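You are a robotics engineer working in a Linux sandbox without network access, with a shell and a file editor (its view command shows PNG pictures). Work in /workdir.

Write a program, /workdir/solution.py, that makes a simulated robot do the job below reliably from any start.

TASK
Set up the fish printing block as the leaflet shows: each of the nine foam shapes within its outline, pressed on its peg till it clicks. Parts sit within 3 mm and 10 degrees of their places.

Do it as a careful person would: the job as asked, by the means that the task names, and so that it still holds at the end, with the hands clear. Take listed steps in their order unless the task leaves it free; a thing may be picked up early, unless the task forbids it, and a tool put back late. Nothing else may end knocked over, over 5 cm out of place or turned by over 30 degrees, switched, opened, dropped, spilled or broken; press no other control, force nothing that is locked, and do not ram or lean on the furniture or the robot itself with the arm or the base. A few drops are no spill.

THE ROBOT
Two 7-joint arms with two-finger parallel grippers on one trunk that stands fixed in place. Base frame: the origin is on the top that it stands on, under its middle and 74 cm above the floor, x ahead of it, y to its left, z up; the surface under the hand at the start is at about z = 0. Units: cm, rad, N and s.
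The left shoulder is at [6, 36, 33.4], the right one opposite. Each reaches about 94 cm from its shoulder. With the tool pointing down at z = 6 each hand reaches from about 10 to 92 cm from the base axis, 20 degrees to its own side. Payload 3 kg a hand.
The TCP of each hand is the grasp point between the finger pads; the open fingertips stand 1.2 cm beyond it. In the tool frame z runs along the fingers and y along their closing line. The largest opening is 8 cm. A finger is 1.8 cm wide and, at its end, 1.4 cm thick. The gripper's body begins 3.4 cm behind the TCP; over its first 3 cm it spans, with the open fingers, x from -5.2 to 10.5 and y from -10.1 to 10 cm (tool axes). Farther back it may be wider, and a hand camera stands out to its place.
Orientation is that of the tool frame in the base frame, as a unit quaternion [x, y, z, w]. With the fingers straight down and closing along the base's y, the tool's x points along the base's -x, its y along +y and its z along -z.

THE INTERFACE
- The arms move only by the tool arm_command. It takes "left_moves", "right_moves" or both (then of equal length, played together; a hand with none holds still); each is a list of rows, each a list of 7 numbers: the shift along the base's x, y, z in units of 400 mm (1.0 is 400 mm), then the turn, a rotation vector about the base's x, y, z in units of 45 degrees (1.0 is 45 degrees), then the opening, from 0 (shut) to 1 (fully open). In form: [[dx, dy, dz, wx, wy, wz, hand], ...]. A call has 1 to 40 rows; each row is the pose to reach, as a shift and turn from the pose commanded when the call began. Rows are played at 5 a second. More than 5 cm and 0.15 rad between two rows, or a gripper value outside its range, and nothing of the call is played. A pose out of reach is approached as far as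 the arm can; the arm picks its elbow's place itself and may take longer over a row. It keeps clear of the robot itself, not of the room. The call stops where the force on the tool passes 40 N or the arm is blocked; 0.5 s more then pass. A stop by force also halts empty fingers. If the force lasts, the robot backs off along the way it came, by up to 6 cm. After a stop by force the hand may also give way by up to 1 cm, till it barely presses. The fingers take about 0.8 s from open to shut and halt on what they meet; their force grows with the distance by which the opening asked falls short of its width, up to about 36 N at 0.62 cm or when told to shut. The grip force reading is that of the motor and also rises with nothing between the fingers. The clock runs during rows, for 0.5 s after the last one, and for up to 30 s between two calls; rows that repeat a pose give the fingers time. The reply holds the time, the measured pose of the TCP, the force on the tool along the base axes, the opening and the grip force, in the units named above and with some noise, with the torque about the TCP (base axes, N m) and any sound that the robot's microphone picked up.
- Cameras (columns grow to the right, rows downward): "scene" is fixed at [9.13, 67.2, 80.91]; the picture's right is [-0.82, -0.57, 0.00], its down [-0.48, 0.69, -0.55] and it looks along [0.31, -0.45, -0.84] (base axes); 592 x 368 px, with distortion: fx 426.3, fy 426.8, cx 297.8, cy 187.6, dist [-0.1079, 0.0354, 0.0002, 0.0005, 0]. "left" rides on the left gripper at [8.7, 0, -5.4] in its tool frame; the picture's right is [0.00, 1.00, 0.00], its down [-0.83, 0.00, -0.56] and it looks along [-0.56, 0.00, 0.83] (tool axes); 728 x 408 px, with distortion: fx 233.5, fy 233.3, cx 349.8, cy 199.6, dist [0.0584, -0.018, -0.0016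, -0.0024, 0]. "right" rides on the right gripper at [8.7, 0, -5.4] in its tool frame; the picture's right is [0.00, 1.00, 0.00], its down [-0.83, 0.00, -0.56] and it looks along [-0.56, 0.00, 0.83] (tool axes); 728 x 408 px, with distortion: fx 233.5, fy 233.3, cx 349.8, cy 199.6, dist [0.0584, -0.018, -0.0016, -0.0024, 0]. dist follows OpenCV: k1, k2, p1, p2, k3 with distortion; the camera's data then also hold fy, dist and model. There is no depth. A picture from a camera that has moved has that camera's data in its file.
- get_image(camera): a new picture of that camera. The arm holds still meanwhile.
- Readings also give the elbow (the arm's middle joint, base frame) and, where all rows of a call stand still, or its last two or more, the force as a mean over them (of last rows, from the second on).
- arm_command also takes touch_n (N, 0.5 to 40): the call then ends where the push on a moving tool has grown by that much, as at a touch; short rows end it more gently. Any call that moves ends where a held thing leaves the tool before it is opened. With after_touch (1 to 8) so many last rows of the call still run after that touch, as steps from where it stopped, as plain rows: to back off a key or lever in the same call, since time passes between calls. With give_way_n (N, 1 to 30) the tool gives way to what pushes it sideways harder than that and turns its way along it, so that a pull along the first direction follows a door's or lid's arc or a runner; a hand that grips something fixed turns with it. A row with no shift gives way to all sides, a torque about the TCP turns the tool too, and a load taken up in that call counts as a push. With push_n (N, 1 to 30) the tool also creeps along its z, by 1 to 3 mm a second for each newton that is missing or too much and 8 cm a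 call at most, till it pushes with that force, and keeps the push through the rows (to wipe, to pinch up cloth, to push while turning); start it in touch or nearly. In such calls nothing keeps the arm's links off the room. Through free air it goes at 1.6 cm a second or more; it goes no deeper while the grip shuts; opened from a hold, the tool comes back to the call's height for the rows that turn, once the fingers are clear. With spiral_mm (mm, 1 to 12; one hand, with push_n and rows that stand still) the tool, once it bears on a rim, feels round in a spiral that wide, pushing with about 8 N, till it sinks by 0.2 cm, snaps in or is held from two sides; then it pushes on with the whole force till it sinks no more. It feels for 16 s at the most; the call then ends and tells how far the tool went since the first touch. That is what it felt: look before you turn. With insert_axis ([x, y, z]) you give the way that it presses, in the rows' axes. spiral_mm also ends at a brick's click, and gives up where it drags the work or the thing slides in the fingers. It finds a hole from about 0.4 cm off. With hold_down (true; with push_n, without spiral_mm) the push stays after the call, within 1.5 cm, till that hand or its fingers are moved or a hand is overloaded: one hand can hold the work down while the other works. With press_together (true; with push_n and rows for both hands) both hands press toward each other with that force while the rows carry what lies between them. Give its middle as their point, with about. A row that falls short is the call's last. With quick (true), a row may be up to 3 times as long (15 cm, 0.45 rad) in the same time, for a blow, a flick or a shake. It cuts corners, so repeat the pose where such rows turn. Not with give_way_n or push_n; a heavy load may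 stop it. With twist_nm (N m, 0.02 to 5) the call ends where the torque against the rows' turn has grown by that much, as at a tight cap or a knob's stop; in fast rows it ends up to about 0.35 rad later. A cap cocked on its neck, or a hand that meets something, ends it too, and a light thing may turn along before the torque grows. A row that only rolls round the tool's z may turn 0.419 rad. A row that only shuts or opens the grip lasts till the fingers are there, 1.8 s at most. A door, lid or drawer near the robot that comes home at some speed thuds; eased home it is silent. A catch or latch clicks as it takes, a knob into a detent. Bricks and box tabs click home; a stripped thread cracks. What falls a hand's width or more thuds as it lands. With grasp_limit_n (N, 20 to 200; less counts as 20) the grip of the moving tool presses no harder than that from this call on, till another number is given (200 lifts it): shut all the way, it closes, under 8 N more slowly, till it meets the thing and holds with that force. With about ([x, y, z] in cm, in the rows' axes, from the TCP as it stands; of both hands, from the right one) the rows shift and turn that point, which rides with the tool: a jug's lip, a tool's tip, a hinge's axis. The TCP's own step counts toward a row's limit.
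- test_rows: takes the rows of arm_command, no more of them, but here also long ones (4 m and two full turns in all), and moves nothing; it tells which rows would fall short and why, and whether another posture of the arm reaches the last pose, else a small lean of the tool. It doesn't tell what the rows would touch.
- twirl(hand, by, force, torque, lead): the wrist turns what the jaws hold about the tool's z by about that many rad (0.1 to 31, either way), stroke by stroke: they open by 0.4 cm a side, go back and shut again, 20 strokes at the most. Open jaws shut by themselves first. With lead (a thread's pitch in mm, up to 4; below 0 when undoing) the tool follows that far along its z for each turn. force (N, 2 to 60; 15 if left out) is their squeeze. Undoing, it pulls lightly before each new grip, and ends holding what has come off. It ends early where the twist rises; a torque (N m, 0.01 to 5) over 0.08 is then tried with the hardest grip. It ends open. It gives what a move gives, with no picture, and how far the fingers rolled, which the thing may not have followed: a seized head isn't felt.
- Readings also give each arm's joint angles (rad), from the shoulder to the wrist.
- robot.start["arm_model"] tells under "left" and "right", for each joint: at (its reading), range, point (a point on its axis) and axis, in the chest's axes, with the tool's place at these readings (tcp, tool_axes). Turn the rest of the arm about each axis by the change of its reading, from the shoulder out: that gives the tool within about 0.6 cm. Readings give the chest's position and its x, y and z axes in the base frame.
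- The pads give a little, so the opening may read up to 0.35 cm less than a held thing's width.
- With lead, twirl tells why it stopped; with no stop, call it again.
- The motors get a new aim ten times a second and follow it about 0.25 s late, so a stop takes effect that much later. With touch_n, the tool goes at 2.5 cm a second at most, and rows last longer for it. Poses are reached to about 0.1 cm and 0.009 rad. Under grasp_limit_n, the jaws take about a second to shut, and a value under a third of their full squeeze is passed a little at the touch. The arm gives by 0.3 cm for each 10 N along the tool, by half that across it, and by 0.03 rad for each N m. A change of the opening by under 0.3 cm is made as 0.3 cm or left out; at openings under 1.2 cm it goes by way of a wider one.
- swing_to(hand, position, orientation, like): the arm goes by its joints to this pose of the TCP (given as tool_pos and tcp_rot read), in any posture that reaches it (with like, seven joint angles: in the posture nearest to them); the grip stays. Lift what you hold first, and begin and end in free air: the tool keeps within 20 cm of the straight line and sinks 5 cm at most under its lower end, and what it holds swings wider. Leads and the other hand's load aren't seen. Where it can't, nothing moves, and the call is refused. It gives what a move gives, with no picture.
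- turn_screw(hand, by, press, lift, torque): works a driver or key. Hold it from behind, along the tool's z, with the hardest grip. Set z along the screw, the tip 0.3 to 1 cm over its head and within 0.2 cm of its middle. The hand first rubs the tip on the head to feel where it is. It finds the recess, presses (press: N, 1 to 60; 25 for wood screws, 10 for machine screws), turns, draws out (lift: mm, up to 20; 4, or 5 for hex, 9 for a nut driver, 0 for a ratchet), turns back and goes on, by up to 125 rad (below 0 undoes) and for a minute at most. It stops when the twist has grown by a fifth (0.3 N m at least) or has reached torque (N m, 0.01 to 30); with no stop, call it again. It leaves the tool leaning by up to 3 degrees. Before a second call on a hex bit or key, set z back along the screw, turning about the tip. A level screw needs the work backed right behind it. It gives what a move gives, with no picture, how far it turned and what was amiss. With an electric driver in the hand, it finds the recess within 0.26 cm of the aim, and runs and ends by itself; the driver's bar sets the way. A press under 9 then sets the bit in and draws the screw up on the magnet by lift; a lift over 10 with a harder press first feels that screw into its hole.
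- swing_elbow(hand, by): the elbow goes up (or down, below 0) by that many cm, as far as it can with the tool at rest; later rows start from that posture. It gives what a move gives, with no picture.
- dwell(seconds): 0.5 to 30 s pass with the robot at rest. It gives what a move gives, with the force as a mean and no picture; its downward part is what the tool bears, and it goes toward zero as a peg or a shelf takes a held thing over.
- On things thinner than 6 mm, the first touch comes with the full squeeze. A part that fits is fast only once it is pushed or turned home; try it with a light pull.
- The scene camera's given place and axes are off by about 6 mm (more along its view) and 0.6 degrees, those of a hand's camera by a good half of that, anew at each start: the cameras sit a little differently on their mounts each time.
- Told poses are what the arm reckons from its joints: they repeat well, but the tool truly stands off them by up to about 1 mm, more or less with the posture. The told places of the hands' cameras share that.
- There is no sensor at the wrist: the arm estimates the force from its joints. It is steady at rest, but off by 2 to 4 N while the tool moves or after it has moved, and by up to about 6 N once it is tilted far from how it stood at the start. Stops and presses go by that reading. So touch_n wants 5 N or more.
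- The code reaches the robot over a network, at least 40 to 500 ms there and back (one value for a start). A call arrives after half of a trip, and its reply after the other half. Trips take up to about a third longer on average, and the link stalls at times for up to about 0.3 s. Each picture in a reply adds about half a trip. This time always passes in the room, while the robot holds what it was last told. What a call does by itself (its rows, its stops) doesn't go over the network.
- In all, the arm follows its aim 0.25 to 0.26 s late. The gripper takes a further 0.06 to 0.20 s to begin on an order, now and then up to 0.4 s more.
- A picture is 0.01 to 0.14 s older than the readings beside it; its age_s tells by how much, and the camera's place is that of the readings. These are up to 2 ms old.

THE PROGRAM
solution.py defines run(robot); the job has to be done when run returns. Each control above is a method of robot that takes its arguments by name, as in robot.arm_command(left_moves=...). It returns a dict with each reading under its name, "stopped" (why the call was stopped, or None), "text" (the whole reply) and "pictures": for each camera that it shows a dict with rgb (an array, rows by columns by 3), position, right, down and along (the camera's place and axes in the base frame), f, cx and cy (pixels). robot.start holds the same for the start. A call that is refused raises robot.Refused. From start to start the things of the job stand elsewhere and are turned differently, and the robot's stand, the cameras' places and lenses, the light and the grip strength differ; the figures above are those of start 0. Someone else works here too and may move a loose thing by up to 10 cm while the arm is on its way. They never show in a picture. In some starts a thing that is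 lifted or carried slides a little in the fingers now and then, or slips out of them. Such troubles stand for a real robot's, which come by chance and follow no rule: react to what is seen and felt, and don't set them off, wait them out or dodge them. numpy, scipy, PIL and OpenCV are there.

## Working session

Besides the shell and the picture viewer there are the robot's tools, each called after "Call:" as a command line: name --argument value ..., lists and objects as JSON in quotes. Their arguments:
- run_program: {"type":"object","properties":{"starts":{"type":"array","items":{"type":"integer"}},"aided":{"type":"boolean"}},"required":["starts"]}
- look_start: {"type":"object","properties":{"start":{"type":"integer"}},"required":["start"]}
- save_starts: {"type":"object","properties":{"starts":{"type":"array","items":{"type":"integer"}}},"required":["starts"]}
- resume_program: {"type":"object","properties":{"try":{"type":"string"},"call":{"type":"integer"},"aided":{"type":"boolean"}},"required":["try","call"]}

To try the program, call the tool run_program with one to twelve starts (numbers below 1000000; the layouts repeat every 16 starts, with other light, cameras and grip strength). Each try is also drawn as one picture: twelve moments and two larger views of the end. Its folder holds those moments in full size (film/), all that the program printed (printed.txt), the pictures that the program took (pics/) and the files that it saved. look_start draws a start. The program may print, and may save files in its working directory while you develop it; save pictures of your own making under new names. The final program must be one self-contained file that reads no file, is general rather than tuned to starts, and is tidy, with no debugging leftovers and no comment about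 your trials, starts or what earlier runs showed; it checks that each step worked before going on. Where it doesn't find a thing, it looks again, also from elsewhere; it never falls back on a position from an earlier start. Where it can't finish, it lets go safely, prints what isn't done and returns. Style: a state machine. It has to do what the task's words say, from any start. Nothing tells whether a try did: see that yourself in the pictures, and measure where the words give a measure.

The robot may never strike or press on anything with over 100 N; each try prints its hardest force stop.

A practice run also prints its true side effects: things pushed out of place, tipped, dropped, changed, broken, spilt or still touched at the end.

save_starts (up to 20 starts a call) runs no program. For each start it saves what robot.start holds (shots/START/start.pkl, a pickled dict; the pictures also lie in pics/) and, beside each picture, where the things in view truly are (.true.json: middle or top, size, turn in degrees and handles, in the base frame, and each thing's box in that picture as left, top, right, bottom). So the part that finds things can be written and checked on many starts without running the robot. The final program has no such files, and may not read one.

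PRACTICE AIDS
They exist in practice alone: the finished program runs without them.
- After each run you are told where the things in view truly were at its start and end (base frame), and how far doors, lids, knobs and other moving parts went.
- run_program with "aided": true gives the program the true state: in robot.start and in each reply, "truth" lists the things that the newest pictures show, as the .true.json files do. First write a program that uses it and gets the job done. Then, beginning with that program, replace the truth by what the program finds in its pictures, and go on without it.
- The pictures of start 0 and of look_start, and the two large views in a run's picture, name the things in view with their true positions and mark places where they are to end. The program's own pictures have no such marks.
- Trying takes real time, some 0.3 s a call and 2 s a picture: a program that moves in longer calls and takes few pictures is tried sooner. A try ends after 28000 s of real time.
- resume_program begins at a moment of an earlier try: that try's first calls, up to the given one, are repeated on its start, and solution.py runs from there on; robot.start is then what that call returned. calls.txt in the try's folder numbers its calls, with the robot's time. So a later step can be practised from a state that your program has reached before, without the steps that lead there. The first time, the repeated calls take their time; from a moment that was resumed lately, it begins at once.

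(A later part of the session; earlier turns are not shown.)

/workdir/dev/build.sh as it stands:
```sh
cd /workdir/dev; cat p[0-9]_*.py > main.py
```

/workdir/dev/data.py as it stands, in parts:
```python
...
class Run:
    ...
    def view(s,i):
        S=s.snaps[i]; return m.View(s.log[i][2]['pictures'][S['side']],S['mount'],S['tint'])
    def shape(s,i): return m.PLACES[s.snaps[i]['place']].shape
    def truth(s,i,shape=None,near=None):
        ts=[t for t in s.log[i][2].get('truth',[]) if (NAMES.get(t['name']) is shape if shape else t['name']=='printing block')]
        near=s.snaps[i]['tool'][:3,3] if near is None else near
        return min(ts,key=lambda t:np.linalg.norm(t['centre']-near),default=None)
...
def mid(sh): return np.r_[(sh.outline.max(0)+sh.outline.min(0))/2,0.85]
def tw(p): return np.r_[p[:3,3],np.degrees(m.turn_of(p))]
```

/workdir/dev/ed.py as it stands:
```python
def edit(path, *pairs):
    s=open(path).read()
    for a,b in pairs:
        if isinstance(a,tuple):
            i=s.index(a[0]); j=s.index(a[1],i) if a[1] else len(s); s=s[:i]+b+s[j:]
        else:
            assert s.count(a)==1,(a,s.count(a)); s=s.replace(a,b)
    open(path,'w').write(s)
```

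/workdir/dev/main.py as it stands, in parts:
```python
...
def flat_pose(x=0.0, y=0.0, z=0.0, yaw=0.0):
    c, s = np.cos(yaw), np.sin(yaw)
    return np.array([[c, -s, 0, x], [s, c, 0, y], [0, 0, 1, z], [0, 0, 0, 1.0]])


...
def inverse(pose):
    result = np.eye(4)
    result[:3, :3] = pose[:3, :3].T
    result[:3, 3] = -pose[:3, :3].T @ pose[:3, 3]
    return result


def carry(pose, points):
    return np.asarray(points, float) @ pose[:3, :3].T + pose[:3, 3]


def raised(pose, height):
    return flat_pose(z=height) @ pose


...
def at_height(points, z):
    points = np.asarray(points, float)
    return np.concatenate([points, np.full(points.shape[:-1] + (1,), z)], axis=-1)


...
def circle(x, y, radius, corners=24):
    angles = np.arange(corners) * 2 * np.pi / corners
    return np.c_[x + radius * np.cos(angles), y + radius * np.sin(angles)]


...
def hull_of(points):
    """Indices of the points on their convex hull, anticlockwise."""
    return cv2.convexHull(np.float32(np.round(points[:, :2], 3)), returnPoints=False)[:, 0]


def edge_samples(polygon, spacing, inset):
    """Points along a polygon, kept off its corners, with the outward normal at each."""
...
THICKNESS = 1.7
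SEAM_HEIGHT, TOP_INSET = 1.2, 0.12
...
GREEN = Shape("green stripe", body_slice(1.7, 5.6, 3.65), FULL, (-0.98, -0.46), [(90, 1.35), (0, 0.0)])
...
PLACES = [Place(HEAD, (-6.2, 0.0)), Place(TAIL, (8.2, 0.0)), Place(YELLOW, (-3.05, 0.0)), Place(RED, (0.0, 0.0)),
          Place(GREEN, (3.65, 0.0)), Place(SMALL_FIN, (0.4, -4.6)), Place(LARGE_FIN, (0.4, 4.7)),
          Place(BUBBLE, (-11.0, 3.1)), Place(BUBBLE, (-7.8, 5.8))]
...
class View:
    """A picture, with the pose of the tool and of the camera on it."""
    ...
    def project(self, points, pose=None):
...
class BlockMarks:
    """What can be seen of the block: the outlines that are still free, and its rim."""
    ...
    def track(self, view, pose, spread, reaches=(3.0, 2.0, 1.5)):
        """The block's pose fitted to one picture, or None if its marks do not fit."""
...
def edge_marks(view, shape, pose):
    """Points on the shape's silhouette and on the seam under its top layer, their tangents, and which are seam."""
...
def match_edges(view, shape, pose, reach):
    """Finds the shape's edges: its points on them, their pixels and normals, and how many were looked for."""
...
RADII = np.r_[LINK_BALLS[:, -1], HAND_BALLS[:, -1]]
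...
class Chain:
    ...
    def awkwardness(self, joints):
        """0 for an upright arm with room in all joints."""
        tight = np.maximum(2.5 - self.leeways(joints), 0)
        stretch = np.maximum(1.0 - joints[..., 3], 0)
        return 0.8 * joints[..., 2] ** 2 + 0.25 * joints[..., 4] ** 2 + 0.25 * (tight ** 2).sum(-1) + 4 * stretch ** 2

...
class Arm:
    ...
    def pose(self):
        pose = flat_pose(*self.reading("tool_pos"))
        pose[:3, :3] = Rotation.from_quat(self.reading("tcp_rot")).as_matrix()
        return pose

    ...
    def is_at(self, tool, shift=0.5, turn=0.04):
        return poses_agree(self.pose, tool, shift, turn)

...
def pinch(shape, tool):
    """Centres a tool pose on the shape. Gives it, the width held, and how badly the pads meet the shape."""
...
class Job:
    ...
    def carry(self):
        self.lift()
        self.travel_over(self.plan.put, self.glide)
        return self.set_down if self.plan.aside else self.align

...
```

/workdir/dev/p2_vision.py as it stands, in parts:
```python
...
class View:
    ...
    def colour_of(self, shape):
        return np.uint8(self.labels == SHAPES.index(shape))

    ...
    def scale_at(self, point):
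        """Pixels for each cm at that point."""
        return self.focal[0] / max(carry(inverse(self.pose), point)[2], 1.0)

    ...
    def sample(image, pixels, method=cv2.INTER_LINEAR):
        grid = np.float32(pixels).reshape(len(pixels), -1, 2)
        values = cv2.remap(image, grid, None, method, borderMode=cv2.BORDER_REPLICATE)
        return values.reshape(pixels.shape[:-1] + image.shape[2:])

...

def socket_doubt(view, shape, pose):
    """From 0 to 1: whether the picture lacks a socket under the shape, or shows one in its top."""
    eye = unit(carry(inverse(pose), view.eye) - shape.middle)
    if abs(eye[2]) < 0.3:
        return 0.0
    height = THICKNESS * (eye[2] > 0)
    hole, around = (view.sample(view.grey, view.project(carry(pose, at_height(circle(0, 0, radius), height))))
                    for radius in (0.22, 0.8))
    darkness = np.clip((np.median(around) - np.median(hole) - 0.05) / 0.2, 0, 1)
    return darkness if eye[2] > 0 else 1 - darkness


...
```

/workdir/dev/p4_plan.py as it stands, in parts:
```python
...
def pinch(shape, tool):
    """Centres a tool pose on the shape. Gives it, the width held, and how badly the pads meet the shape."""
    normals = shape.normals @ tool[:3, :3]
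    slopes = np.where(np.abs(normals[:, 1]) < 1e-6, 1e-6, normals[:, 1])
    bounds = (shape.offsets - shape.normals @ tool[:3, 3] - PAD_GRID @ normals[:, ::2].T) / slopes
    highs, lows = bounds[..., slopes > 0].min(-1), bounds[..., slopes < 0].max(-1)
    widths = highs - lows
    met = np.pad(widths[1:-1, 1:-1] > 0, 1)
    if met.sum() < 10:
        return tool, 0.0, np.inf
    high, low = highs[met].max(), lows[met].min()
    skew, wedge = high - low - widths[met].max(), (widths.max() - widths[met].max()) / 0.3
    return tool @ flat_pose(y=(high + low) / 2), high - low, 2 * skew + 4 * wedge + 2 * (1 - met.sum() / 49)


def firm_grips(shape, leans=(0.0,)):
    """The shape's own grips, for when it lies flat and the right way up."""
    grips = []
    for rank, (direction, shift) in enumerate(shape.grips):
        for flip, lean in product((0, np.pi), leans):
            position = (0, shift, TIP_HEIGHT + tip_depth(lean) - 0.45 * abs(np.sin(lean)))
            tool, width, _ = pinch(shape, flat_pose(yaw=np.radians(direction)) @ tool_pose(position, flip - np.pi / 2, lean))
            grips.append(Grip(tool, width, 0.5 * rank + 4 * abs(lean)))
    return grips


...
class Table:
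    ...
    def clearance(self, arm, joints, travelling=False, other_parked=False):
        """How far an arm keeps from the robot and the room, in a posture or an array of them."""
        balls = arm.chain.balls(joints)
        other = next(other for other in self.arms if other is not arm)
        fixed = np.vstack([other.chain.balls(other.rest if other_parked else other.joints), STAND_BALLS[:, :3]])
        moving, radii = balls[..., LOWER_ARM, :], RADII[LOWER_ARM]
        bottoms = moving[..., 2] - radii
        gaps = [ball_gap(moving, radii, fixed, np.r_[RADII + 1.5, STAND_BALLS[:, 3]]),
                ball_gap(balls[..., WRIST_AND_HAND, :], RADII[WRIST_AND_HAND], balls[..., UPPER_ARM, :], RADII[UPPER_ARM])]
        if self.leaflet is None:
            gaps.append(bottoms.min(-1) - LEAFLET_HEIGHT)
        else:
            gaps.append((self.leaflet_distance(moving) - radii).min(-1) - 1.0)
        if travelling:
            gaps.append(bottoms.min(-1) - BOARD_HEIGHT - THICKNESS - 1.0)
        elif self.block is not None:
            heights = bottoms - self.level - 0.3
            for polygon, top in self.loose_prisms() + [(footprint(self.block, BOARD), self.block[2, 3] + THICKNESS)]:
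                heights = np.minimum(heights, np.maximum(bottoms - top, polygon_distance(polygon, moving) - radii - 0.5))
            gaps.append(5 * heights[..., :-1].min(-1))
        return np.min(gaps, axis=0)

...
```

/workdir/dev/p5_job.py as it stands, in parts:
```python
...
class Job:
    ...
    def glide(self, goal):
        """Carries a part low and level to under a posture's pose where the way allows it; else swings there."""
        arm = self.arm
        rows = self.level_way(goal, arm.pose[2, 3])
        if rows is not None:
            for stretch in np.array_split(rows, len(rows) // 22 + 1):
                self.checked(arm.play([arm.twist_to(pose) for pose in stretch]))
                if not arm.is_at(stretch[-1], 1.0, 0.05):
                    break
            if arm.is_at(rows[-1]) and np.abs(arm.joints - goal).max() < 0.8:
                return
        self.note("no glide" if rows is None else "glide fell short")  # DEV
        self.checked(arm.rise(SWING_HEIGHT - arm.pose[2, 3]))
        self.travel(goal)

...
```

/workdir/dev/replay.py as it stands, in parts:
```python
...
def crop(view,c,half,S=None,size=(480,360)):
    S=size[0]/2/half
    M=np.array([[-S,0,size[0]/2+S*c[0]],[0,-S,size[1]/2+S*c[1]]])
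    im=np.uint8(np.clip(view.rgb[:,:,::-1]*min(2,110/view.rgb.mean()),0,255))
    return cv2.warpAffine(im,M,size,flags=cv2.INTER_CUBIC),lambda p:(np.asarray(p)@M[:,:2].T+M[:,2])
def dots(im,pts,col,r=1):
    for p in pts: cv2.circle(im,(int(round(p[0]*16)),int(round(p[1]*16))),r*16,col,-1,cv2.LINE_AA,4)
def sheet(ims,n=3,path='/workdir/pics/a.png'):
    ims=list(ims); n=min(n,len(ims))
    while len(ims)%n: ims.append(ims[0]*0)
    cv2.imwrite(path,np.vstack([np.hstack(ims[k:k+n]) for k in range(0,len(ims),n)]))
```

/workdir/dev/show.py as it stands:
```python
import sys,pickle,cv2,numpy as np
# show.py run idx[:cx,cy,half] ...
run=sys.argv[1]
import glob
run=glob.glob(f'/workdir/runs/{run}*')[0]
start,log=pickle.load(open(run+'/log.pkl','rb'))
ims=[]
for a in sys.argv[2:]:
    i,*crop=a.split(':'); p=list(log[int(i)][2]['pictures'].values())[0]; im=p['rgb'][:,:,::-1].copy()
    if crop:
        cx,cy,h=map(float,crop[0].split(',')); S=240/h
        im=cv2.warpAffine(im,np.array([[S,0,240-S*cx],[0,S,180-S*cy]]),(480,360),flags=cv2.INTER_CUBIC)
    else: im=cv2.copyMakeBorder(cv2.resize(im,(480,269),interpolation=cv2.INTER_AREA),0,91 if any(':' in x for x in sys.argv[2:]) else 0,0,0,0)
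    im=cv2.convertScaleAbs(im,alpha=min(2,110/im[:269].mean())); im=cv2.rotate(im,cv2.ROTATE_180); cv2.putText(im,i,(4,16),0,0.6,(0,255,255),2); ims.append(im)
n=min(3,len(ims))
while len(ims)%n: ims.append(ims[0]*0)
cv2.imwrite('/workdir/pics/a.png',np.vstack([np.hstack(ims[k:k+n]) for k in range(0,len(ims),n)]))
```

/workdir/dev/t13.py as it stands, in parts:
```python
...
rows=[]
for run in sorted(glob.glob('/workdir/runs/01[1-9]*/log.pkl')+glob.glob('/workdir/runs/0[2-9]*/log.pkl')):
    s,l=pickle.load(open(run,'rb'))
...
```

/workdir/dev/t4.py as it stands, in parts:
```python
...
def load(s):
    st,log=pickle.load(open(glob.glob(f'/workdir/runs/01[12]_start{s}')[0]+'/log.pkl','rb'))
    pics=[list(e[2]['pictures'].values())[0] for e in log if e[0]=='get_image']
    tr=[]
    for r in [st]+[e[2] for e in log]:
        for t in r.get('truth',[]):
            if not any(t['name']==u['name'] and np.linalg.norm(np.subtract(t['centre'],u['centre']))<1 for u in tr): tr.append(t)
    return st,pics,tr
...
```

```bash
cd /workdir/dev; python - <<'EOF'
import re
s=open('data.py').read()
s=s.replace("m.View(s.log[i][2]['pictures'][S['side']],S['mount'],S['tint'])","m.View(s.log[i][2]['pictures'][S['side']],S['tool'],S['mount'],S['tint'])")
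open('data.py','w').write(s)
EOF
cat > u1.py <<'EOF'
from data import *
r=Run('016_start5')
i=[i for i,S in r.snaps.items() if S['state']=='inspect'][0]
S=r.snaps[i]; v=r.view(i)
marks=m.BlockMarks([m.PLACES[k] for k in S['covered']])
b=marks.track(v,S['block'],m.BLOCK_DRIFT); print(tw(m.inverse(S['block'])@b))
ims=[]
for k in (0,2,4,5,6,7):
    pl=m.PLACES[k]; pose=b@pl.pose
    c=v.project(m.carry(pose,pl.shape.middle))
    im,f=crop(v,c,45)
    pts,_,_=m.edge_marks(v,pl.shape,pose)
    dots(im,f(v.project(m.carry(pose,pts))),(255,255,255))
    p,px,n,cnt=m.match_edges(v,pl.shape,pose,3.0)
    dots(im,f(px),(0,0,0))
    ims.append(im)
sheet(ims)
EOF
python u1.py; grep -n -E "^   (21[4-9]|220|26[4-7]|5[0-4]) " ../runs/016_start4/printed.txt | cut -c1-330; python - <<'EOF'
import pickle
for r,idx in (('016_start4',range(215,222)),('016_start4',range(49,56)),('016_start5',range(263,269))):
    s,l=pickle.load(open(f'/workdir/runs/{r}/log.pkl','rb'))
    for i in idx:
        n,k,x=l[i]
        if n!='arm_command': continue
        h='left' if 'left_moves' in k else 'right'
        print(i,x[h+'_tool_pos'],x[h+'_ft_force'],x[h+'_joint angles'],x.get('heard'),x['stopped'])
    print()
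EOF
```

```text
[ 0.07 -0.04 -0.02  0.01 -0.01 -0.05]
37:   54 arm_c l t 80.6 [29.17, 3.08, 5.56] F [-9.1, 12.7, 34.0] op 0.0 32.8 {'heard': 'snap'}
175:   220 arm_c r t 310.6 [21.85, -0.12, 5.54] F [0.7, 1.1, 1.0] op 0.0 30.7 {'heard': 'snap', 'stops so far': '1, the hardest at 40 N', 'stopped in row 1 (right hand)': 'the force on the tool passed its limit at 40 N (the readings are from '}
251:   265 arm_c l t 372.1 [34.46, 5.61, 6.29] F [0.2, 0.8, -0.5] op 2.51 44.4 {'stops so far': '1, the hardest at 40 N'}
252:   266 arm_c l t 373.1 [34.33, 5.64, 5.3] F [-0.1, 1.0, 0.4] op 2.51 43.9 {'stops so far': '1, the hardest at 40 N'}
253:   267 arm_c l t 374.9 [34.33, 5.66, 4.53] F [-0.5, 1.1, 0.4] op 2.51 43.5 {'stops so far': '1, the hardest at 40 N'}
215 [21.87, -0.13, 7.53] [0.8, 0.8, 1.7] [0.709, 0.168, 0.387, 2.731, -0.262, 0.267, -1.738] None None
216 [21.88, -0.15, 5.66] [0.0, -1.8, 5.5] [0.791, 0.234, 0.29, 2.719, -0.312, 0.208, -1.712] None None
217 [21.88, -0.15, 5.65] [-0.3, -2.8, 10.0] [0.792, 0.234, 0.29, 2.719, -0.314, 0.208, -1.712] None None
218 [21.88, -0.15, 5.63] [-1.2, -4.4, 16.3] [0.792, 0.236, 0.288, 2.719, -0.316, 0.208, -1.71] None None
219 [21.88, -0.15, 5.62] [-1.7, -5.3, 19.6] [0.792, 0.236, 0.288, 2.719, -0.316, 0.208, -1.71] None None
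220 [21.85, -0.12, 5.54] [0.7, 1.1, 1.0] [0.796, 0.237, 0.284, 2.717, -0.321, 0.208, -1.705] snap stopped in row 1 (right hand): the force on the tool passed its limit at 40 N (the readings are from after the stop); the commanded pose is now the measured one
221 [21.84, -0.17, 7.1] [-1.0, 0.0, -0.4] [0.749, 0.182, 0.349, 2.733, -0.25, 0.246, -1.759] None None

50 [29.26, 3.19, 7.48] [-1.3, 1.1, -0.1] [1.04, 0.171, -0.075, 2.707, 0.044, 0.267, -1.21] None None
51 [29.16, 3.1, 5.64] [-1.1, 3.4, 6.0] [1.03, 0.236, -0.058, 2.695, 0.058, 0.211, -1.216] None None
52 [29.16, 3.1, 5.64] [-1.9, 4.1, 8.9] [1.03, 0.237, -0.058, 2.695, 0.056, 0.213, -1.216] None None
53 [29.16, 3.09, 5.63] [-2.6, 5.0, 11.9] [1.03, 0.237, -0.058, 2.695, 0.056, 0.213, -1.216] None None
54 [29.17, 3.08, 5.56] [-9.1, 12.7, 34.0] [1.03, 0.239, -0.058, 2.695, 0.056, 0.213, -1.216] snap None
55 [29.11, 3.13, 6.56] [0.3, 0.7, -1.1] [1.031, 0.204, -0.061, 2.704, 0.045, 0.237, -1.208] None None

264 [14.55, 5.81, 7.58] [-0.9, -0.1, -0.9] [0.572, 0.01, 0.707, 2.979, -0.054, 0.157, -2.072] None None
265 [14.57, 5.8, 5.67] [-1.9, 1.0, 0.8] [0.705, 0.124, 0.438, 2.937, -0.541, 0.108, -1.717] None stopped in row 7 (left hand): the force on the tool changed by as much as was asked; the commanded pose now lies on the row's line, as far along as the tool got
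266 [14.57, 5.79, 5.65] [-2.5, 3.3, 12.0] [0.712, 0.126, 0.429, 2.936, -0.553, 0.106, -1.709] None None
267 [14.55, 5.84, 5.56] [-1.9, -0.9, -2.6] [0.716, 0.131, 0.421, 2.936, -0.562, 0.101, -1.705] snap stopped in row 1 (left hand): the force on the tool passed its limit at 40 N (the readings are from after the stop); the commanded pose is now the measured one
268 [14.56, 5.85, 7.03] [-1.4, 1.0, -3.5] [0.557, 0.047, 0.672, 2.971, -0.223, 0.138, -1.948] None None
```

View /workdir/pics/a.png

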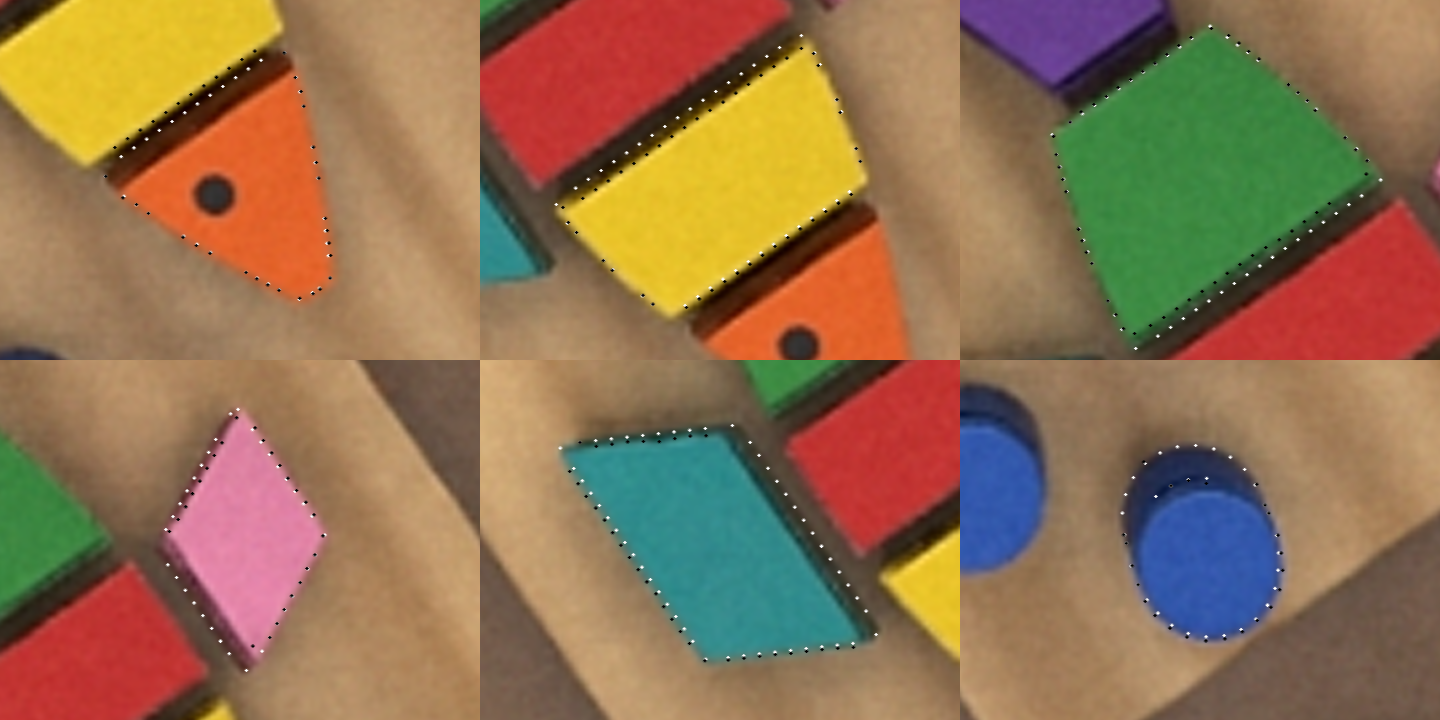

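```bash
cd /workdir/dev; cat > u2.py <<'EOF'
from data import *
r=Run('016_start4')
for i,(n,k,x) in enumerate(r.log):
    if 138<=i<=160:
        if isinstance(x,str): print(i,n,x,np.array(k['like']),np.array(k['position'])); continue
        h='right'
        print(i,n,x['t'],x[h+'_tool_pos'],x[h+'_ft_force'],x[h+'_opening'],np.array(x[h+'_joint angles']),x['stopped'])
def R(x,h='right'):
    p=m.flat_pose(*x[h+'_tool_pos']); p[:3,:3]=m.Rotation.from_quat(x[h+'_tcp_rot']).as_matrix(); return p
idx=[i for i,S in r.snaps.items() if S['state']=='approach' and S['place']==4]
print(idx)
for i in idx[:2]:
    t=r.truth(i,m.GREEN); P=m.flat_pose(*t['centre'][:2],0,np.radians(t['yaw']))@m.flat_pose(*-mid(m.GREEN)[:2])
    for j in range(i+1,i+4):
        g=m.inverse(P)@R(r.log[j][2]); print(j,g[:3,3],'closing',g[:3,1],'z',g[:3,2],m.pinch(m.GREEN,g)[1:])
print(m.GREEN.outline)
EOF
python u2.py
```

```text
138 swing_to it found no way there; nothing moved [ 0.89  0.54  0.44  1.98  0.17  0.76 -1.94] [17.4  22.75 11.8 ]
139 swing_to 196.7 [32.18, 13.47, 25.15] [-0.5, 2.7, -0.8] 7.99 [ 1.35  0.02 -0.26  2.41  0.22  0.33 -0.89] None
140 swing_to it found no way there; nothing moved [ 0.89  0.54  0.44  1.98  0.17  0.76 -1.94] [17.4  22.75 11.8 ]
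141 swing_to 198.6 [27.0, 13.03, 17.96] [0.6, 0.0, 2.7] 7.99 [ 1.13  0.14  0.03  2.37  0.09  0.49 -1.62] None
142 swing_to it found no way there; nothing moved [ 0.89  0.54  0.44  1.98  0.17  0.76 -1.94] [17.4  22.75 11.8 ]
143 arm_command 199.5 [26.99, 13.03, 18.93] [-1.8, -0.1, -0.1] 7.99 [ 1.13  0.12  0.03  2.37  0.09  0.52 -1.62] None
144 arm_command 200.5 [26.99, 13.04, 18.92] [-1.7, -0.2, -0.1] 7.99 [ 1.13  0.12  0.03  2.37  0.09  0.52 -1.62] NoneTraceback (most recent call last):
  File "/workdir/dev/u2.py", line 7, in <module>
    print(i,n,x['t'],x[h+'_tool_pos'],x[h+'_ft_force'],x[h+'_opening'],np.array(x[h+'_joint angles']),x['stopped'])
              ~^^^^^
KeyError: 't'
```

```bash
cd /workdir/dev; sed -i "s/        h='right'/        h='right'\n        if n=='get_image': continue/" u2.py; python u2.py; python show.py 016_start4 145 153 159
```

```text
138 swing_to it found no way there; nothing moved [ 0.89  0.54  0.44  1.98  0.17  0.76 -1.94] [17.4  22.75 11.8 ]
139 swing_to 196.7 [32.18, 13.47, 25.15] [-0.5, 2.7, -0.8] 7.99 [ 1.35  0.02 -0.26  2.41  0.22  0.33 -0.89] None
140 swing_to it found no way there; nothing moved [ 0.89  0.54  0.44  1.98  0.17  0.76 -1.94] [17.4  22.75 11.8 ]
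141 swing_to 198.6 [27.0, 13.03, 17.96] [0.6, 0.0, 2.7] 7.99 [ 1.13  0.14  0.03  2.37  0.09  0.49 -1.62] None
142 swing_to it found no way there; nothing moved [ 0.89  0.54  0.44  1.98  0.17  0.76 -1.94] [17.4  22.75 11.8 ]
143 arm_command 199.5 [26.99, 13.03, 18.93] [-1.8, -0.1, -0.1] 7.99 [ 1.13  0.12  0.03  2.37  0.09  0.52 -1.62] None
144 arm_command 200.5 [26.99, 13.04, 18.92] [-1.7, -0.2, -0.1] 7.99 [ 1.13  0.12  0.03  2.37  0.09  0.52 -1.62] None
146 swing_to 204.7 [30.0, -2.15, 31.34] [-0.2, -0.7, -0.4] 7.99 [ 1.42 -0.16 -0.63  2.26  0.33  1.44  0.7 ] None
148 swing_to 207.7 [30.13, -2.33, 14.32] [-0.5, -1.0, 0.5] 7.99 [0.55 0.17 0.25 2.39 0.42 1.06 0.51] None
150 swing_to 211.8 [18.39, 22.13, 11.76] [1.2, -0.8, 0.4] 7.99 [0.9  0.49 0.41 2.05 0.17 0.65 1.4 ] None
152 arm_command 213.2 [18.17, 22.19, 4.83] [-0.2, -1.4, 0.8] 7.99 [0.94 0.65 0.38 2.02 0.15 0.53 1.38] None
153 arm_command 215.0 [18.31, 22.12, 1.77] [-0.6, -1.4, 1.6] 7.99 [0.95 0.72 0.36 2.   0.14 0.48 1.38] None
154 arm_command 216.8 [18.3, 22.11, 1.75] [-0.2, -1.3, 1.8] 0.0 [0.95 0.72 0.36 2.   0.14 0.48 1.38] None
155 arm_command 218.9 [18.38, 22.1, 14.55] [0.7, -0.7, -0.4] 0.0 [0.9  0.43 0.42 2.05 0.2  0.7  1.4 ] None
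156 arm_command 220.7 [18.37, 22.11, 14.52] [0.7, -0.8, -0.8] 7.99 [0.9  0.44 0.42 2.05 0.2  0.7  1.4 ] None
158 swing_to 223.5 [30.04, -2.1, 31.29] [2.0, -1.8, -2.3] 7.99 [ 1.48 -0.16 -0.69  2.26  0.33  1.44  0.71] None
160 swing_to 226.5 [30.1, -2.36, 14.25] [0.1, -1.7, -0.9] 7.99 [0.55 0.17 0.25 2.39 0.42 1.07 0.5 ] None
[151, 163, 176]
152 [-0.84  0.49  4.83] closing [-0.71 -0.71  0.  ] z [ 0.21 -0.21 -0.96] (0.0, inf)
153 [-0.92  0.62  1.77] closing [-0.71 -0.7  -0.  ] z [ 0.21 -0.21 -0.96] (np.float64(5.439660281853008), np.float64(1.2076810623167837))
154 [-0.91  0.63  1.75] closing [-0.71 -0.7  -0.  ] z [ 0.21 -0.21 -0.96] (np.float64(5.450010114483387), np.float64(1.069683293911724))
164 [-0.04  0.91  4.79] closing [1. 0. 0.] z [ 0.   -0.34 -0.94] (0.0, inf)
165 [0.04 0.89 1.8 ] closing [ 1.  0. -0.] z [-0.   -0.35 -0.94] (np.float64(3.908691947130407), np.float64(0.8336290184832418))
166 [0.03 0.9  1.81] closing [ 1.  0. -0.] z [-0.   -0.35 -0.94] (np.float64(3.908691947130407), np.float64(0.8744453450138541))
[[-1.95 -2.7 ]
 [-0.65 -2.49]
 [ 0.65 -2.16]
 [ 1.95 -1.72]
 [ 1.95  1.72]
 [ 0.65  2.16]
 [-0.65  2.49]
 [-1.95  2.7 ]]Traceback (most recent call last):
  File "/workdir/dev/show.py", line 9, in <module>
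    i,*crop=a.split(':'); p=list(log[int(i)][2]['pictures'].values())[0]; im=p['rgb'][:,:,::-1].copy()
                            ~~~~~~~~~~~~~~~~~~~~~~~~~~~~~~~~~~~~~~~~~^^^
IndexError: list index out of range
```

```bash
cd /workdir/dev; sed -i "s#glob.glob('/workdir/runs/01\[1-9\]\*/log.pkl')#glob.glob('/workdir/runs/01[3-9]*/log.pkl')#" t13.py; python t13.py
```

```text
335
True 015_start4/ 34 left 0.6 34.8 24.2 [ 0.24  0.04  0.18  1.94 -0.09  1.17 -1.15] [ 1.08  0.69  0.2   1.65 -0.17  0.82 -1.87] [58.23 13.75 36.27] [ 27.56 -29.14  11.64]
True 015_start4/ 38 left 0.6 34.8 24.2 [ 0.24  0.04  0.18  1.94 -0.09  1.17 -1.14] [ 1.08  0.69  0.2   1.65 -0.17  0.82  1.27] [58.22 13.78 36.32] [ 27.56 -29.14  11.64]
True 015_start4/ 42 left 0.3 34.8 23.8 [ 0.24  0.04  0.18  1.94 -0.09  1.17 -1.14] [ 1.24  0.64 -0.    1.71  0.    0.78 -0.41] [58.22 13.78 36.32] [ 27.66 -27.8   11.64]
True 015_start4/ 198 right 0.4 32.5 21.1 [ 0.88  0.34  0.27  2.15  0.04  0.65 -3.17] [ 1.23  0.79 -0.    1.45  0.    0.9  -3.17] [28.36 16.55 14.66] [30.29 32.15 11.64]
True 015_start4/ 203 right 0.4 36.3 21.1 [ 1.04  0.58  0.15  1.77  0.02  0.78 -1.59] [ 1.23  0.82 -0.    1.39  0.    0.93 -0.03] [30.48 25.46 13.51] [30.57 33.01 11.64]
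True 015_start4/ 219 left 27.8 11.1 18.0 [ 1.2   0.02 -0.97  2.77 -1.97 -0.25 -2.27] [ 1.19  0.01 -0.49  2.76 -0.99  0.07 -2.16] [33.81 17.05 13.08] [34.09  4.6  13.67]
True 015_start4/ 223 left 38.7 11.1 20.6 [ 1.2   0.02 -0.97  2.77 -1.97 -0.25 -2.27] [ 0.86 -0.02 -0.48  2.8  -0.98  0.06 -2.21] [33.8  17.06 13.05] [40.94 15.23 13.63]
True 015_start5/ 687 right 1.0 35.5 22.7 [ 0.3   0.07  0.1   1.86 -0.01  1.2  -0.03] [ 1.22  0.76  0.    1.51 -0.    0.88  0.35] [ 59.71 -13.42  37.49] [30.62 30.97 11.7 ]
True 016_start4/ 138 right 2.3 17.0 9.6 [ 1.36 -0.02 -0.33  2.75 -0.02  0.41  0.05] [ 0.89  0.54  0.44  1.98  0.17  0.76 -1.94] [25.94 -2.17 12.55] [17.4  22.75 11.8 ]
--
False 015_start5/ 692 right 1.0 37.0 22.7 [ 0.72  0.42  0.1   1.69 -0.03  1.03 -1.4 ] [ 1.22  0.76  0.    1.51 -0.    0.88 -2.79] [52.04 11.98 25.92] [30.62 30.97 11.7 ]
False 015_start3/ 316 left 1.1 36.6 18.7 [ 0.89  0.61  0.16  1.74 -0.21  0.82 -0.01] [ 1.06  1.16  0.44  0.85 -0.43  1.2  -0.87] [ 40.28 -20.79  12.72] [ 30.02 -39.65  11.65]
False 015_start5/ 793 right 1.4 37.7 23.6 [ 1.18  0.7   0.04  1.59 -0.03  0.85 -1.07] [ 1.21  0.72  0.    1.59 -0.    0.84 -2.67] [30.47 29.48 12.84] [30.43 29.49 11.65]
False 015_start5/ 701 right 1.4 38.2 22.8 [ 1.17  0.72  0.05  1.51 -0.04  0.91 -2.75] [ 1.21  0.76  0.    1.51 -0.    0.87 -2.75] [31.   30.84 13.95] [31.05 30.76 11.65]
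False 013_start2/ 66 right 1.5 35.2 24.7 [ 0.21  0.08  0.24  1.89 -0.03  1.18 -0.94] [1.05 0.75 0.22 1.56 0.2  0.83 1.5 ] [ 58.63 -11.7   36.2 ] [25.95 31.88 11.7 ]
--
False 016_start5/ 253 left 16.8 6.3 4.3 [-0.27  0.06  1.42  2.75 -0.41  0.28 -1.69] [-0.85  0.4   1.9   2.93 -0.86  0.5  -1.53] [20.92 -2.4  12.7 ] [14.69  5.79 11.8 ]
False 015_start4/ 211 left 38.7 6.9 28.3 [ 0.69 -0.05 -0.86  2.54 -1.76  0.2  -1.71] [ 1.32  0.23 -1.36  2.7  -2.61 -0.45 -2.37] [55.16 39.58 21.09] [30.44 33.08 11.61]
False 015_start4/ 218 left 39.1 7.1 20.6 [ 1.26  0.21 -1.3   2.69 -2.64 -0.45 -2.39] [ 1.19  0.02 -0.96  2.77 -1.95 -0.25 -2.28] [30.33 33.19 11.46] [33.85 17.   13.06]
False 015_start5/ 1079 left 17.9 7.6 3.8 [ 0.85 -0.23  0.4   2.79  0.32  0.41 -0.83] [ 0.77 -0.22  0.64  2.99  0.38  0.36 -0.98] [20.48 -2.1  18.97] [14.49  5.95 11.7 ]
False 015_start5/ 224 left 26.8 7.7 13.6 [ 0.26 -0.2   0.87  2.94  0.45  0.36 -1.85] [ 1.01 -0.15 -0.    2.95 -0.    0.34 -1.54] [23.51  8.42 11.46] [23.57  8.36 11.75]
--
False 015_start2/ 34 left 5.9 27.6 3.2 [ 0.47 -0.18  0.02  2.31  0.    1.01 -0.71] [ 1.41  0.24 -0.    2.41  0.    0.49 -0.99] [48.17 13.12 31.86] [ 13.75 -13.09  11.6 ]
False 013_start2/ 34 left 5.8 27.6 3.2 [ 0.48 -0.18  0.01  2.32  0.    1.01 -0.71] [ 1.41  0.24 -0.    2.41  0.    0.49 -0.99] [48.29 13.21 31.86] [ 13.77 -13.13  11.62]
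False 015_start3/ 260 left 18.2 19.0 3.3 [ 0.81  0.09  0.12  2.61 -0.02  0.44  1.28] [ 1.22  0.02 -0.    2.74  0.    0.39 -0.47] [32.23  0.83 12.5 ] [19.7  -1.36 11.67]
False 015_start5/ 1079 left 17.9 7.6 3.8 [ 0.85 -0.23  0.4   2.79  0.32  0.41 -0.83] [ 0.77 -0.22  0.64  2.99  0.38  0.36 -0.98] [20.48 -2.1  18.97] [14.49  5.95 11.7 ]
False 016_start5/ 251 left 20.6 9.5 4.1 [ 1.   -0.18  0.35  2.99  0.2   0.33 -2.24] [ 0.37 -0.06  0.88  2.87 -0.1   0.31 -1.98] [14.7   5.73 11.46] [18.12  2.65 10.65]
--
False 015_start4/ 211 left 38.7 6.9 28.3 [ 0.69 -0.05 -0.86  2.54 -1.76  0.2  -1.71] [ 1.32  0.23 -1.36  2.7  -2.61 -0.45 -2.37] [55.16 39.58 21.09] [30.44 33.08 11.61]
False 015_start4/ 218 left 39.1 7.1 20.6 [ 1.26  0.21 -1.3   2.69 -2.64 -0.45 -2.39] [ 1.19  0.02 -0.96  2.77 -1.95 -0.25 -2.28] [30.33 33.19 11.46] [33.85 17.   13.06]
False 015_start4/ 210 left 46.5 19.9 44.5 [ 0.15 -0.33 -0.45  2.38 -0.87  0.86 -1.08] [ 0.74 -0.05 -0.91  2.54 -1.74  0.21 -1.72] [52.21 57.97 37.77] [55.21 39.65 21.14]
False 015_start5/ 19 left 28.0 9.5 9.7 [ 0.54 -0.16  0.47  2.96  0.76  0.33  1.32] [ 0.94 -0.11  0.    2.97  0.    0.28  0.94] [25.54 10.63 11.3 ] [24.91 10.   10.43]
False 016_start5/ 19 left 27.3 9.8 9.7 [ 0.45 -0.14  0.56  2.93  0.76  0.33  1.33] [ 0.95 -0.09  0.    2.94  0.    0.29  0.95] [25.95  9.78 11.32] [25.31  9.2  10.43]
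False 016_start5/ 252 left 16.9 10.0 6.8 [ 0.39 -0.06  0.85  2.87 -0.11  0.31 -1.97] [-0.27  0.06  1.41  2.75 -0.4   0.29 -1.71] [18.09  2.62 10.63] [20.93 -2.37 12.69]
False 015_start4/ 25 right 22.7 11.7 11.5 [0.52 0.18 0.28 2.39 0.42 1.06 0.51] [0.03 0.02 1.02 2.79 0.5  0.29 1.62] [29.94 -2.07 14.25] [26.21 -2.71 11.28]
False 016_start4/ 25 right 22.7 12.0 11.6 [0.53 0.18 0.26 2.38 0.42 1.06 0.51] [0.08 0.02 0.97 2.79 0.5  0.29 1.62] [30.05 -2.16 14.24] [26.29 -2.73 11.28]
```

```bash
cd /workdir/dev; grep -n -B3 -A4 "glide fell" ../runs/016_start5/printed.txt | cut -c1-150 | head -50; python - <<'EOF'
import pickle,numpy as np
np.set_printoptions(precision=2,suppress=True,linewidth=200)
s,l=pickle.load(open(f'/workdir/runs/016_start5/log.pkl','rb'))
for i,(n,k,x) in enumerate(l):
    if n=='get_image' or isinstance(x,str): continue
    if any(a-7<x['t']<a+6 for a in (197.6,239.1,353.5)):
        h=k.get('hand') or ('left' if 'left_moves' in k else 'right')
        print(i,n,len(k.get(h+'_moves',[])),x['t'],x[h+'_tool_pos'],np.array(x[h+'_joint angles']),x['stopped'],[kk for kk in x if kk not in s and 'allow' not in kk])
EOF
```

```text
93- 188.0 s  lying: sure True share 0.85 socket 0.00
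94- 188.0 s  grasp
95- 193.6 s  carry
96: 197.6 s  glide fell short
97- 202.3 s  align
98-   pic 137
99- 202.3 s  held: share 0.86 [-0.05  0.01 -0.01] [-0.3  0.5  0.7]
100- 202.3 s  block moved [ 0.   -0.05 -0.  ]
--
116- 225.3 s  lying: sure True share 0.56 socket 0.00
117- 225.3 s  grasp
118- 230.6 s  carry
119: 239.1 s  glide fell short
120- 243.7 s  align
121-   pic 167
122- 243.7 s  held: share 0.93 [ 0.01 -0.03 -0.  ] [-0.2 -0.3  0.2]
123- 243.7 s  block moved [-0.03 -0.04 -0.01]
--
177- 344.9 s  lying: sure True share 0.89 socket 0.00
178- 344.9 s  grasp
179- 349.6 s  carry
180: 353.5 s  glide fell short
181- 360.3 s  align
182-   pic 254
183- 360.3 s  held: share 0.79 [ 0.1  -0.03  0.04] [0.2 0.1 0. ]
184- 360.3 s  block moved [-0.08 -0.02 -0.03]
130 arm_command 4 191.6 [37.53, -19.52, 1.76] [-0.19  0.4   0.43  2.69 -1.11  0.18  1.59] None []
131 arm_command 2 193.6 [37.53, -19.53, 1.75] [-0.19  0.4   0.43  2.69 -1.11  0.18  1.59] None ['left_mean force', 'right_mean force']
132 arm_command 3 194.8 [37.56, -19.53, 7.31] [-0.53  0.18  0.87  2.82 -0.58  0.25  1.16] None []
133 arm_command 11 197.6 [25.41, 9.49, 7.32] [ 0.17  0.6   0.91  2.34 -0.9   0.61  1.18] None []
134 arm_command 3 198.8 [25.45, 9.45, 11.53] [ 0.05  0.5   1.05  2.37 -0.76  0.65  1.09] None []
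135 swing_to 0 200.6 [25.11, 11.91, 15.5] [ 0.62  0.21  0.57  2.37 -0.32  0.57  0.64] None []
136 swing_to 0 202.3 [25.35, 9.48, 11.85] [ 1.14  0.22  0.03  2.42 -0.02  0.49  0.57] None []
162 arm_command 15 235.4 [28.85, 21.93, 7.33] [ 0.72  0.68  0.49  1.9  -0.5   0.69 -0.82] None []
163 arm_command 15 239.1 [27.34, 10.83, 7.23] [ 0.3   0.56  0.78  2.29 -0.76  0.58 -2.09] None []
164 arm_command 3 240.3 [27.32, 10.81, 11.46] [ 0.2   0.46  0.9   2.31 -0.64  0.63 -2.17] None []
165 swing_to 0 241.9 [23.24, 10.96, 12.45] [ 0.69  0.25  0.5   2.42 -0.42  0.48 -2.4 ] None []
166 swing_to 0 243.7 [27.32, 10.83, 11.81] [ 1.13  0.27  0.01  2.35 -0.    0.52 -2.61] None []
168 arm_command 2 244.9 [27.33, 10.87, 7.05] [ 1.13  0.39  0.02  2.34 -0.02  0.41 -2.58] None []
246 arm_command 4 348.2 [21.91, -17.24, 1.7] [ 1.23  0.6   0.04  2.15 -0.07  0.38 -1.29] None []
247 arm_command 2 349.6 [21.92, -17.24, 1.7] [ 1.23  0.6   0.04  2.15 -0.07  0.38 -1.29] None ['left_mean force', 'right_mean force']
248 arm_command 3 350.9 [21.91, -17.26, 7.32] [ 1.24  0.46  0.04  2.19 -0.04  0.49 -1.31] None []
249 arm_command 10 353.5 [14.65, 5.74, 7.34] [ 0.94  0.02  0.34  2.97 -0.06  0.14 -2.07] None []
250 arm_command 3 354.7 [14.7, 5.73, 11.46] [ 1.   -0.18  0.35  2.99  0.2   0.33 -2.24] None []
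251 swing_to 0 356.6 [18.09, 2.62, 10.63] [ 0.39 -0.06  0.85  2.87 -0.11  0.31 -1.97] None []
252 swing_to 0 358.5 [20.92, -2.4, 12.7] [-0.27  0.06  1.42  2.75 -0.41  0.28 -1.69] None []
```

```bash
cd /workdir/dev; python - <<'EOF'
from ed import edit
edit('p4_plan.py',
 (("    high, low = highs[met].max()", "\n\ndef firm_grips"), '''    high, low = highs[met].max(), lows[met].min()
    skew = high - low - widths[met].max()
    slants = np.array([highs[widths > 0].max() - high, low - lows[widths > 0].min()]) / 0.3
    return tool @ flat_pose(y=(high + low) / 2), high - low, 2 * skew + 14 * slants @ slants + 2 * (1 - met.sum() / 49)
'''),
 ("np.r_[RADII + 1.5, STAND","np.r_[RADII + 2.5, STAND"))
edit('p2_vision.py',
 ("def socket_doubt(", '''def shows_at(view, shape, pose):
    """From 0 to 1: how well the shape's colour fills its top and keeps within its silhouette, give or take 3 mm."""
    rim, outward = edge_samples(shape.outline, 0.2, 0.5)
    inside = view.project(carry(pose, at_height(rim - (TOP_INSET + 0.3) * outward, THICKNESS)))
    corners = view.project(carry(pose, shape.corners))
    rim, outward = edge_samples(corners[hull_of(corners)], 1.0, 0.0)
    outside = rim + 0.3 * view.scale_at(pose[:3, 3]) * outward
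    own = np.float32(view.colour_of(shape))
    return min(view.sample(own, inside).mean(), 1 - view.sample(own, outside).mean())


def socket_doubt('''))
edit('p5_job.py',
 ("            if arm.is_at(rows[-1]) and np.abs(arm.joints - goal).max() < 0.8:\n                return\n",
  "            at_ease = arm.chain.awkwardness(arm.joints) < arm.chain.awkwardness(goal) + 1.5\n            if arm.is_at(rows[-1]) and at_ease and self.table.clearance(arm, arm.joints) > 1.0:\n                return\n"))
EOF
sh build.sh; cat > u3.py <<'EOF'
from data import *
for name in ('016_start4','016_start5'):
    r=Run(name)
    for i,S in r.snaps.items():
        if S['state'] not in ('check_seat','inspect'): continue
        v=r.view(i); marks=m.BlockMarks([m.PLACES[k] for k in S['covered']]); b=marks.track(v,S['block'],m.BLOCK_DRIFT)
        for k in ([S['place']] if S['state']=='check_seat' else S['covered']):
            pl=m.PLACES[k]; P=b@pl.pose
            t=r.truth(i,pl.shape,P[:3,3])
            zs=(0.1,0.3,0.5) if S['state']=='check_seat' else (0,)
            best=lambda Q:max(m.shows_at(v,pl.shape,m.raised(Q,z)) for z in zs)
            print(name,i,S['state'],pl.shape.name,'z %.2f'%(t['centre'][2]-3.45),t['tilt'],np.array([m.shows_at(v,pl.shape,m.raised(P,z)) for z in (0,0.1,0.3,0.5,0.8)]),'shifted',np.array([max(best(P@m.flat_pose(*d*s)) for d in m.circle(0,0,1,8)) for s in (0.4,0.6,0.9)]))
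EOF
python u3.py
```

```text
016_start4 49 check_seat head z 0.15 0 [0.98 0.98 0.95 0.87 0.5 ] shifted [0.98 0.92 0.74]
016_start4 76 check_seat tail z 0.15 0 [1.   1.   1.   0.67 0.59] shifted [1.   1.   0.73]
016_start4 104 check_seat yellow stripe z 0.15 0 [0.98 0.99 0.98 0.87 0.54] shifted [0.98 0.84 0.82]
016_start4 129 check_seat red stripe z 0.15 0 [1.   1.   1.   0.94 0.53] shifted [1.   0.89 0.8 ]
016_start4 189 check_seat green stripe z 0.15 0 [1.   1.   1.   0.88 0.65] shifted [1.   1.   0.83]
016_start4 214 check_seat small fin z 0.15 0 [1.   1.   1.   1.   0.69] shifted [1.  1.  0.8]
016_start4 239 check_seat large fin z 0.15 0 [1.   1.   1.   0.97 0.65] shifted [1.   0.99 0.77]
016_start4 271 check_seat bubble z 0.15 0 [1.   1.   1.   0.82 0.57] shifted [1.  1.  0.8]
016_start4 308 check_seat bubble z 0.15 0 [1.   1.   1.   0.81 0.55] shifted [1.   1.   0.81]
016_start4 318 inspect head z 0.05 0 [1.   1.   1.   0.98 0.93] shifted [0.97 0.84 0.56]
016_start4 318 inspect tail z 0.05 0 [1.   1.   1.   0.92 0.62] shifted [0.93 0.71 0.72]
016_start4 318 inspect yellow stripe z 0.05 0 [1. 1. 1. 1. 1.] shifted [0.88 0.83 0.79]
016_start4 318 inspect red stripe z 0.05 0 [1. 1. 1. 1. 1.] shifted [0.88 0.86 0.82]
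016_start4 318 inspect green stripe z 0.05 0 [1. 1. 1. 1. 1.] shifted [0.91 0.77 0.74]
016_start4 318 inspect small fin z 0.05 0 [0.99 1.   1.   1.   1.  ] shifted [0.98 0.76 0.68]
016_start4 318 inspect large fin z 0.05 0 [1.   1.   1.   0.99 0.95] shifted [0.98 0.79 0.75]
016_start4 318 inspect bubble z 0.05 0 [0.89 0.85 0.83 0.64 0.5 ] shifted [0.95 0.88 0.61]
016_start4 318 inspect bubble z 0.05 0 [1.   1.   1.   0.84 0.62] shifted [0.92 0.78 0.57]
016_start5 62 check_seat head z 0.15 0 [1.   1.   1.   0.88 0.63] shifted [1.   1.   0.75]
016_start5 87 check_seat tail z 0.15 0 [1.   1.   1.   0.71 0.68] shifted [1.   1.   0.78]
016_start5 116 check_seat yellow stripe z 0.15 0 [1.   1.   1.   0.84 0.53] shifted [1.   0.87 0.78]
016_start5 146 check_seat red stripe z 0.15 0 [1.   1.   1.   0.63 0.53] shifted [1.   1.   0.83]
016_start5 176 check_seat green stripe z 0.15 0 [1.   1.   1.   0.92 0.51] shifted [1.   0.9  0.75]
016_start5 200 check_seat small fin z 0.15 0 [1.   1.   1.   1.   0.69] shifted [1.  1.  0.8]
016_start5 227 check_seat large fin z 0.15 0 [1.   1.   1.   0.91 0.64] shifted [1.   0.99 0.84]
016_start5 263 check_seat bubble z 0.15 0 [1.   1.   1.   0.74 0.54] shifted [1.   1.   0.81]
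016_start5 290 check_seat bubble z 0.15 0 [1.   1.   1.   0.89 0.56] shifted [1.   1.   0.77]
016_start5 301 inspect head z 0.05 0 [1.   1.   1.   1.   0.95] shifted [0.96 0.88 0.7 ]
016_start5 301 inspect tail z 0.05 0 [1.   1.   1.   0.76 0.62] shifted [0.98 0.71 0.72]
016_start5 301 inspect yellow stripe z 0.05 0 [0.98 0.99 1.   1.   1.  ] shifted [0.89 0.79 0.78]
016_start5 301 inspect red stripe z 0.05 0 [1. 1. 1. 1. 1.] shifted [0.88 0.85 0.81]
016_start5 301 inspect green stripe z 0.05 0 [1. 1. 1. 1. 1.] shifted [0.9  0.77 0.74]
016_start5 301 inspect small fin z 0.05 0 [1. 1. 1. 1. 1.] shifted [0.97 0.77 0.7 ]
016_start5 301 inspect large fin z 0.05 0 [1.   1.   1.   1.   0.98] shifted [0.87 0.79 0.74]
016_start5 301 inspect bubble z 0.05 0 [1.   1.   1.   0.94 0.62] shifted [0.85 0.79 0.75]
016_start5 301 inspect bubble z 0.05 0 [1.   1.   1.   0.97 0.7 ] shifted [0.85 0.78 0.65]
016_start5 315 check_seat small fin z 0.05 0 [1.   1.   1.   0.95 0.68] shifted [1.   1.   0.84]
016_start5 329 inspect head z 0.05 0 [1.   1.   1.   1.   0.95] shifted [0.96 0.89 0.7 ]
016_start5 329 inspect tail z 0.05 0 [1.   1.   1.   0.77 0.62] shifted [0.98 0.71 0.72]
016_start5 329 inspect yellow stripe z 0.05 0 [0.97 0.99 1.   1.   1.  ] shifted [0.88 0.79 0.78]
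016_start5 329 inspect red stripe z 0.05 0 [1. 1. 1. 1. 1.] shifted [0.89 0.86 0.81]
016_start5 329 inspect green stripe z 0.05 0 [1. 1. 1. 1. 1.] shifted [0.91 0.77 0.73]
016_start5 329 inspect large fin z 0.05 0 [1.   1.   1.   1.   0.97] shifted [0.89 0.79 0.74]
016_start5 329 inspect bubble z 0.05 0 [1.   1.   1.   0.94 0.61] shifted [0.86 0.79 0.76]
016_start5 329 inspect bubble z 0.05 0 [1.   1.   1.   0.98 0.7 ] shifted [0.86 0.78 0.64]
016_start5 329 inspect small fin z 0.05 0 [1. 1. 1. 1. 1.] shifted [0.97 0.77 0.69]
016_start5 343 check_seat small fin z 0.05 0 [1.   1.   1.   0.98 0.69] shifted [1.   1.   0.83]
016_start5 357 inspect head z 0.05 0 [1.   1.   1.   1.   0.98] shifted [0.96 0.85 0.7 ]
016_start5 357 inspect tail z 0.05 0 [1.   1.   0.95 0.65 0.6 ] shifted [0.99 0.71 0.72]
016_start5 357 inspect yellow stripe z 0.05 0 [0.88 0.91 0.97 1.   1.  ] shifted [0.89 0.71 0.71]
016_start5 357 inspect red stripe z 0.05 0 [1. 1. 1. 1. 1.] shifted [0.91 0.86 0.81]
016_start5 357 inspect green stripe z 0.05 0 [1. 1. 1. 1. 1.] shifted [0.85 0.77 0.74]
016_start5 357 inspect large fin z 0.05 0 [1.   1.   1.   1.   0.98] shifted [0.88 0.79 0.74]
016_start5 357 inspect bubble z 0.05 0 [1.   1.   1.   0.92 0.65] shifted [0.87 0.79 0.75]
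016_start5 357 inspect bubble z 0.05 0 [1.   1.   1.   1.   0.71] shifted [0.87 0.78 0.65]
016_start5 357 inspect small fin z 0.05 0 [1. 1. 1. 1. 1.] shifted [0.96 0.77 0.7 ]
```

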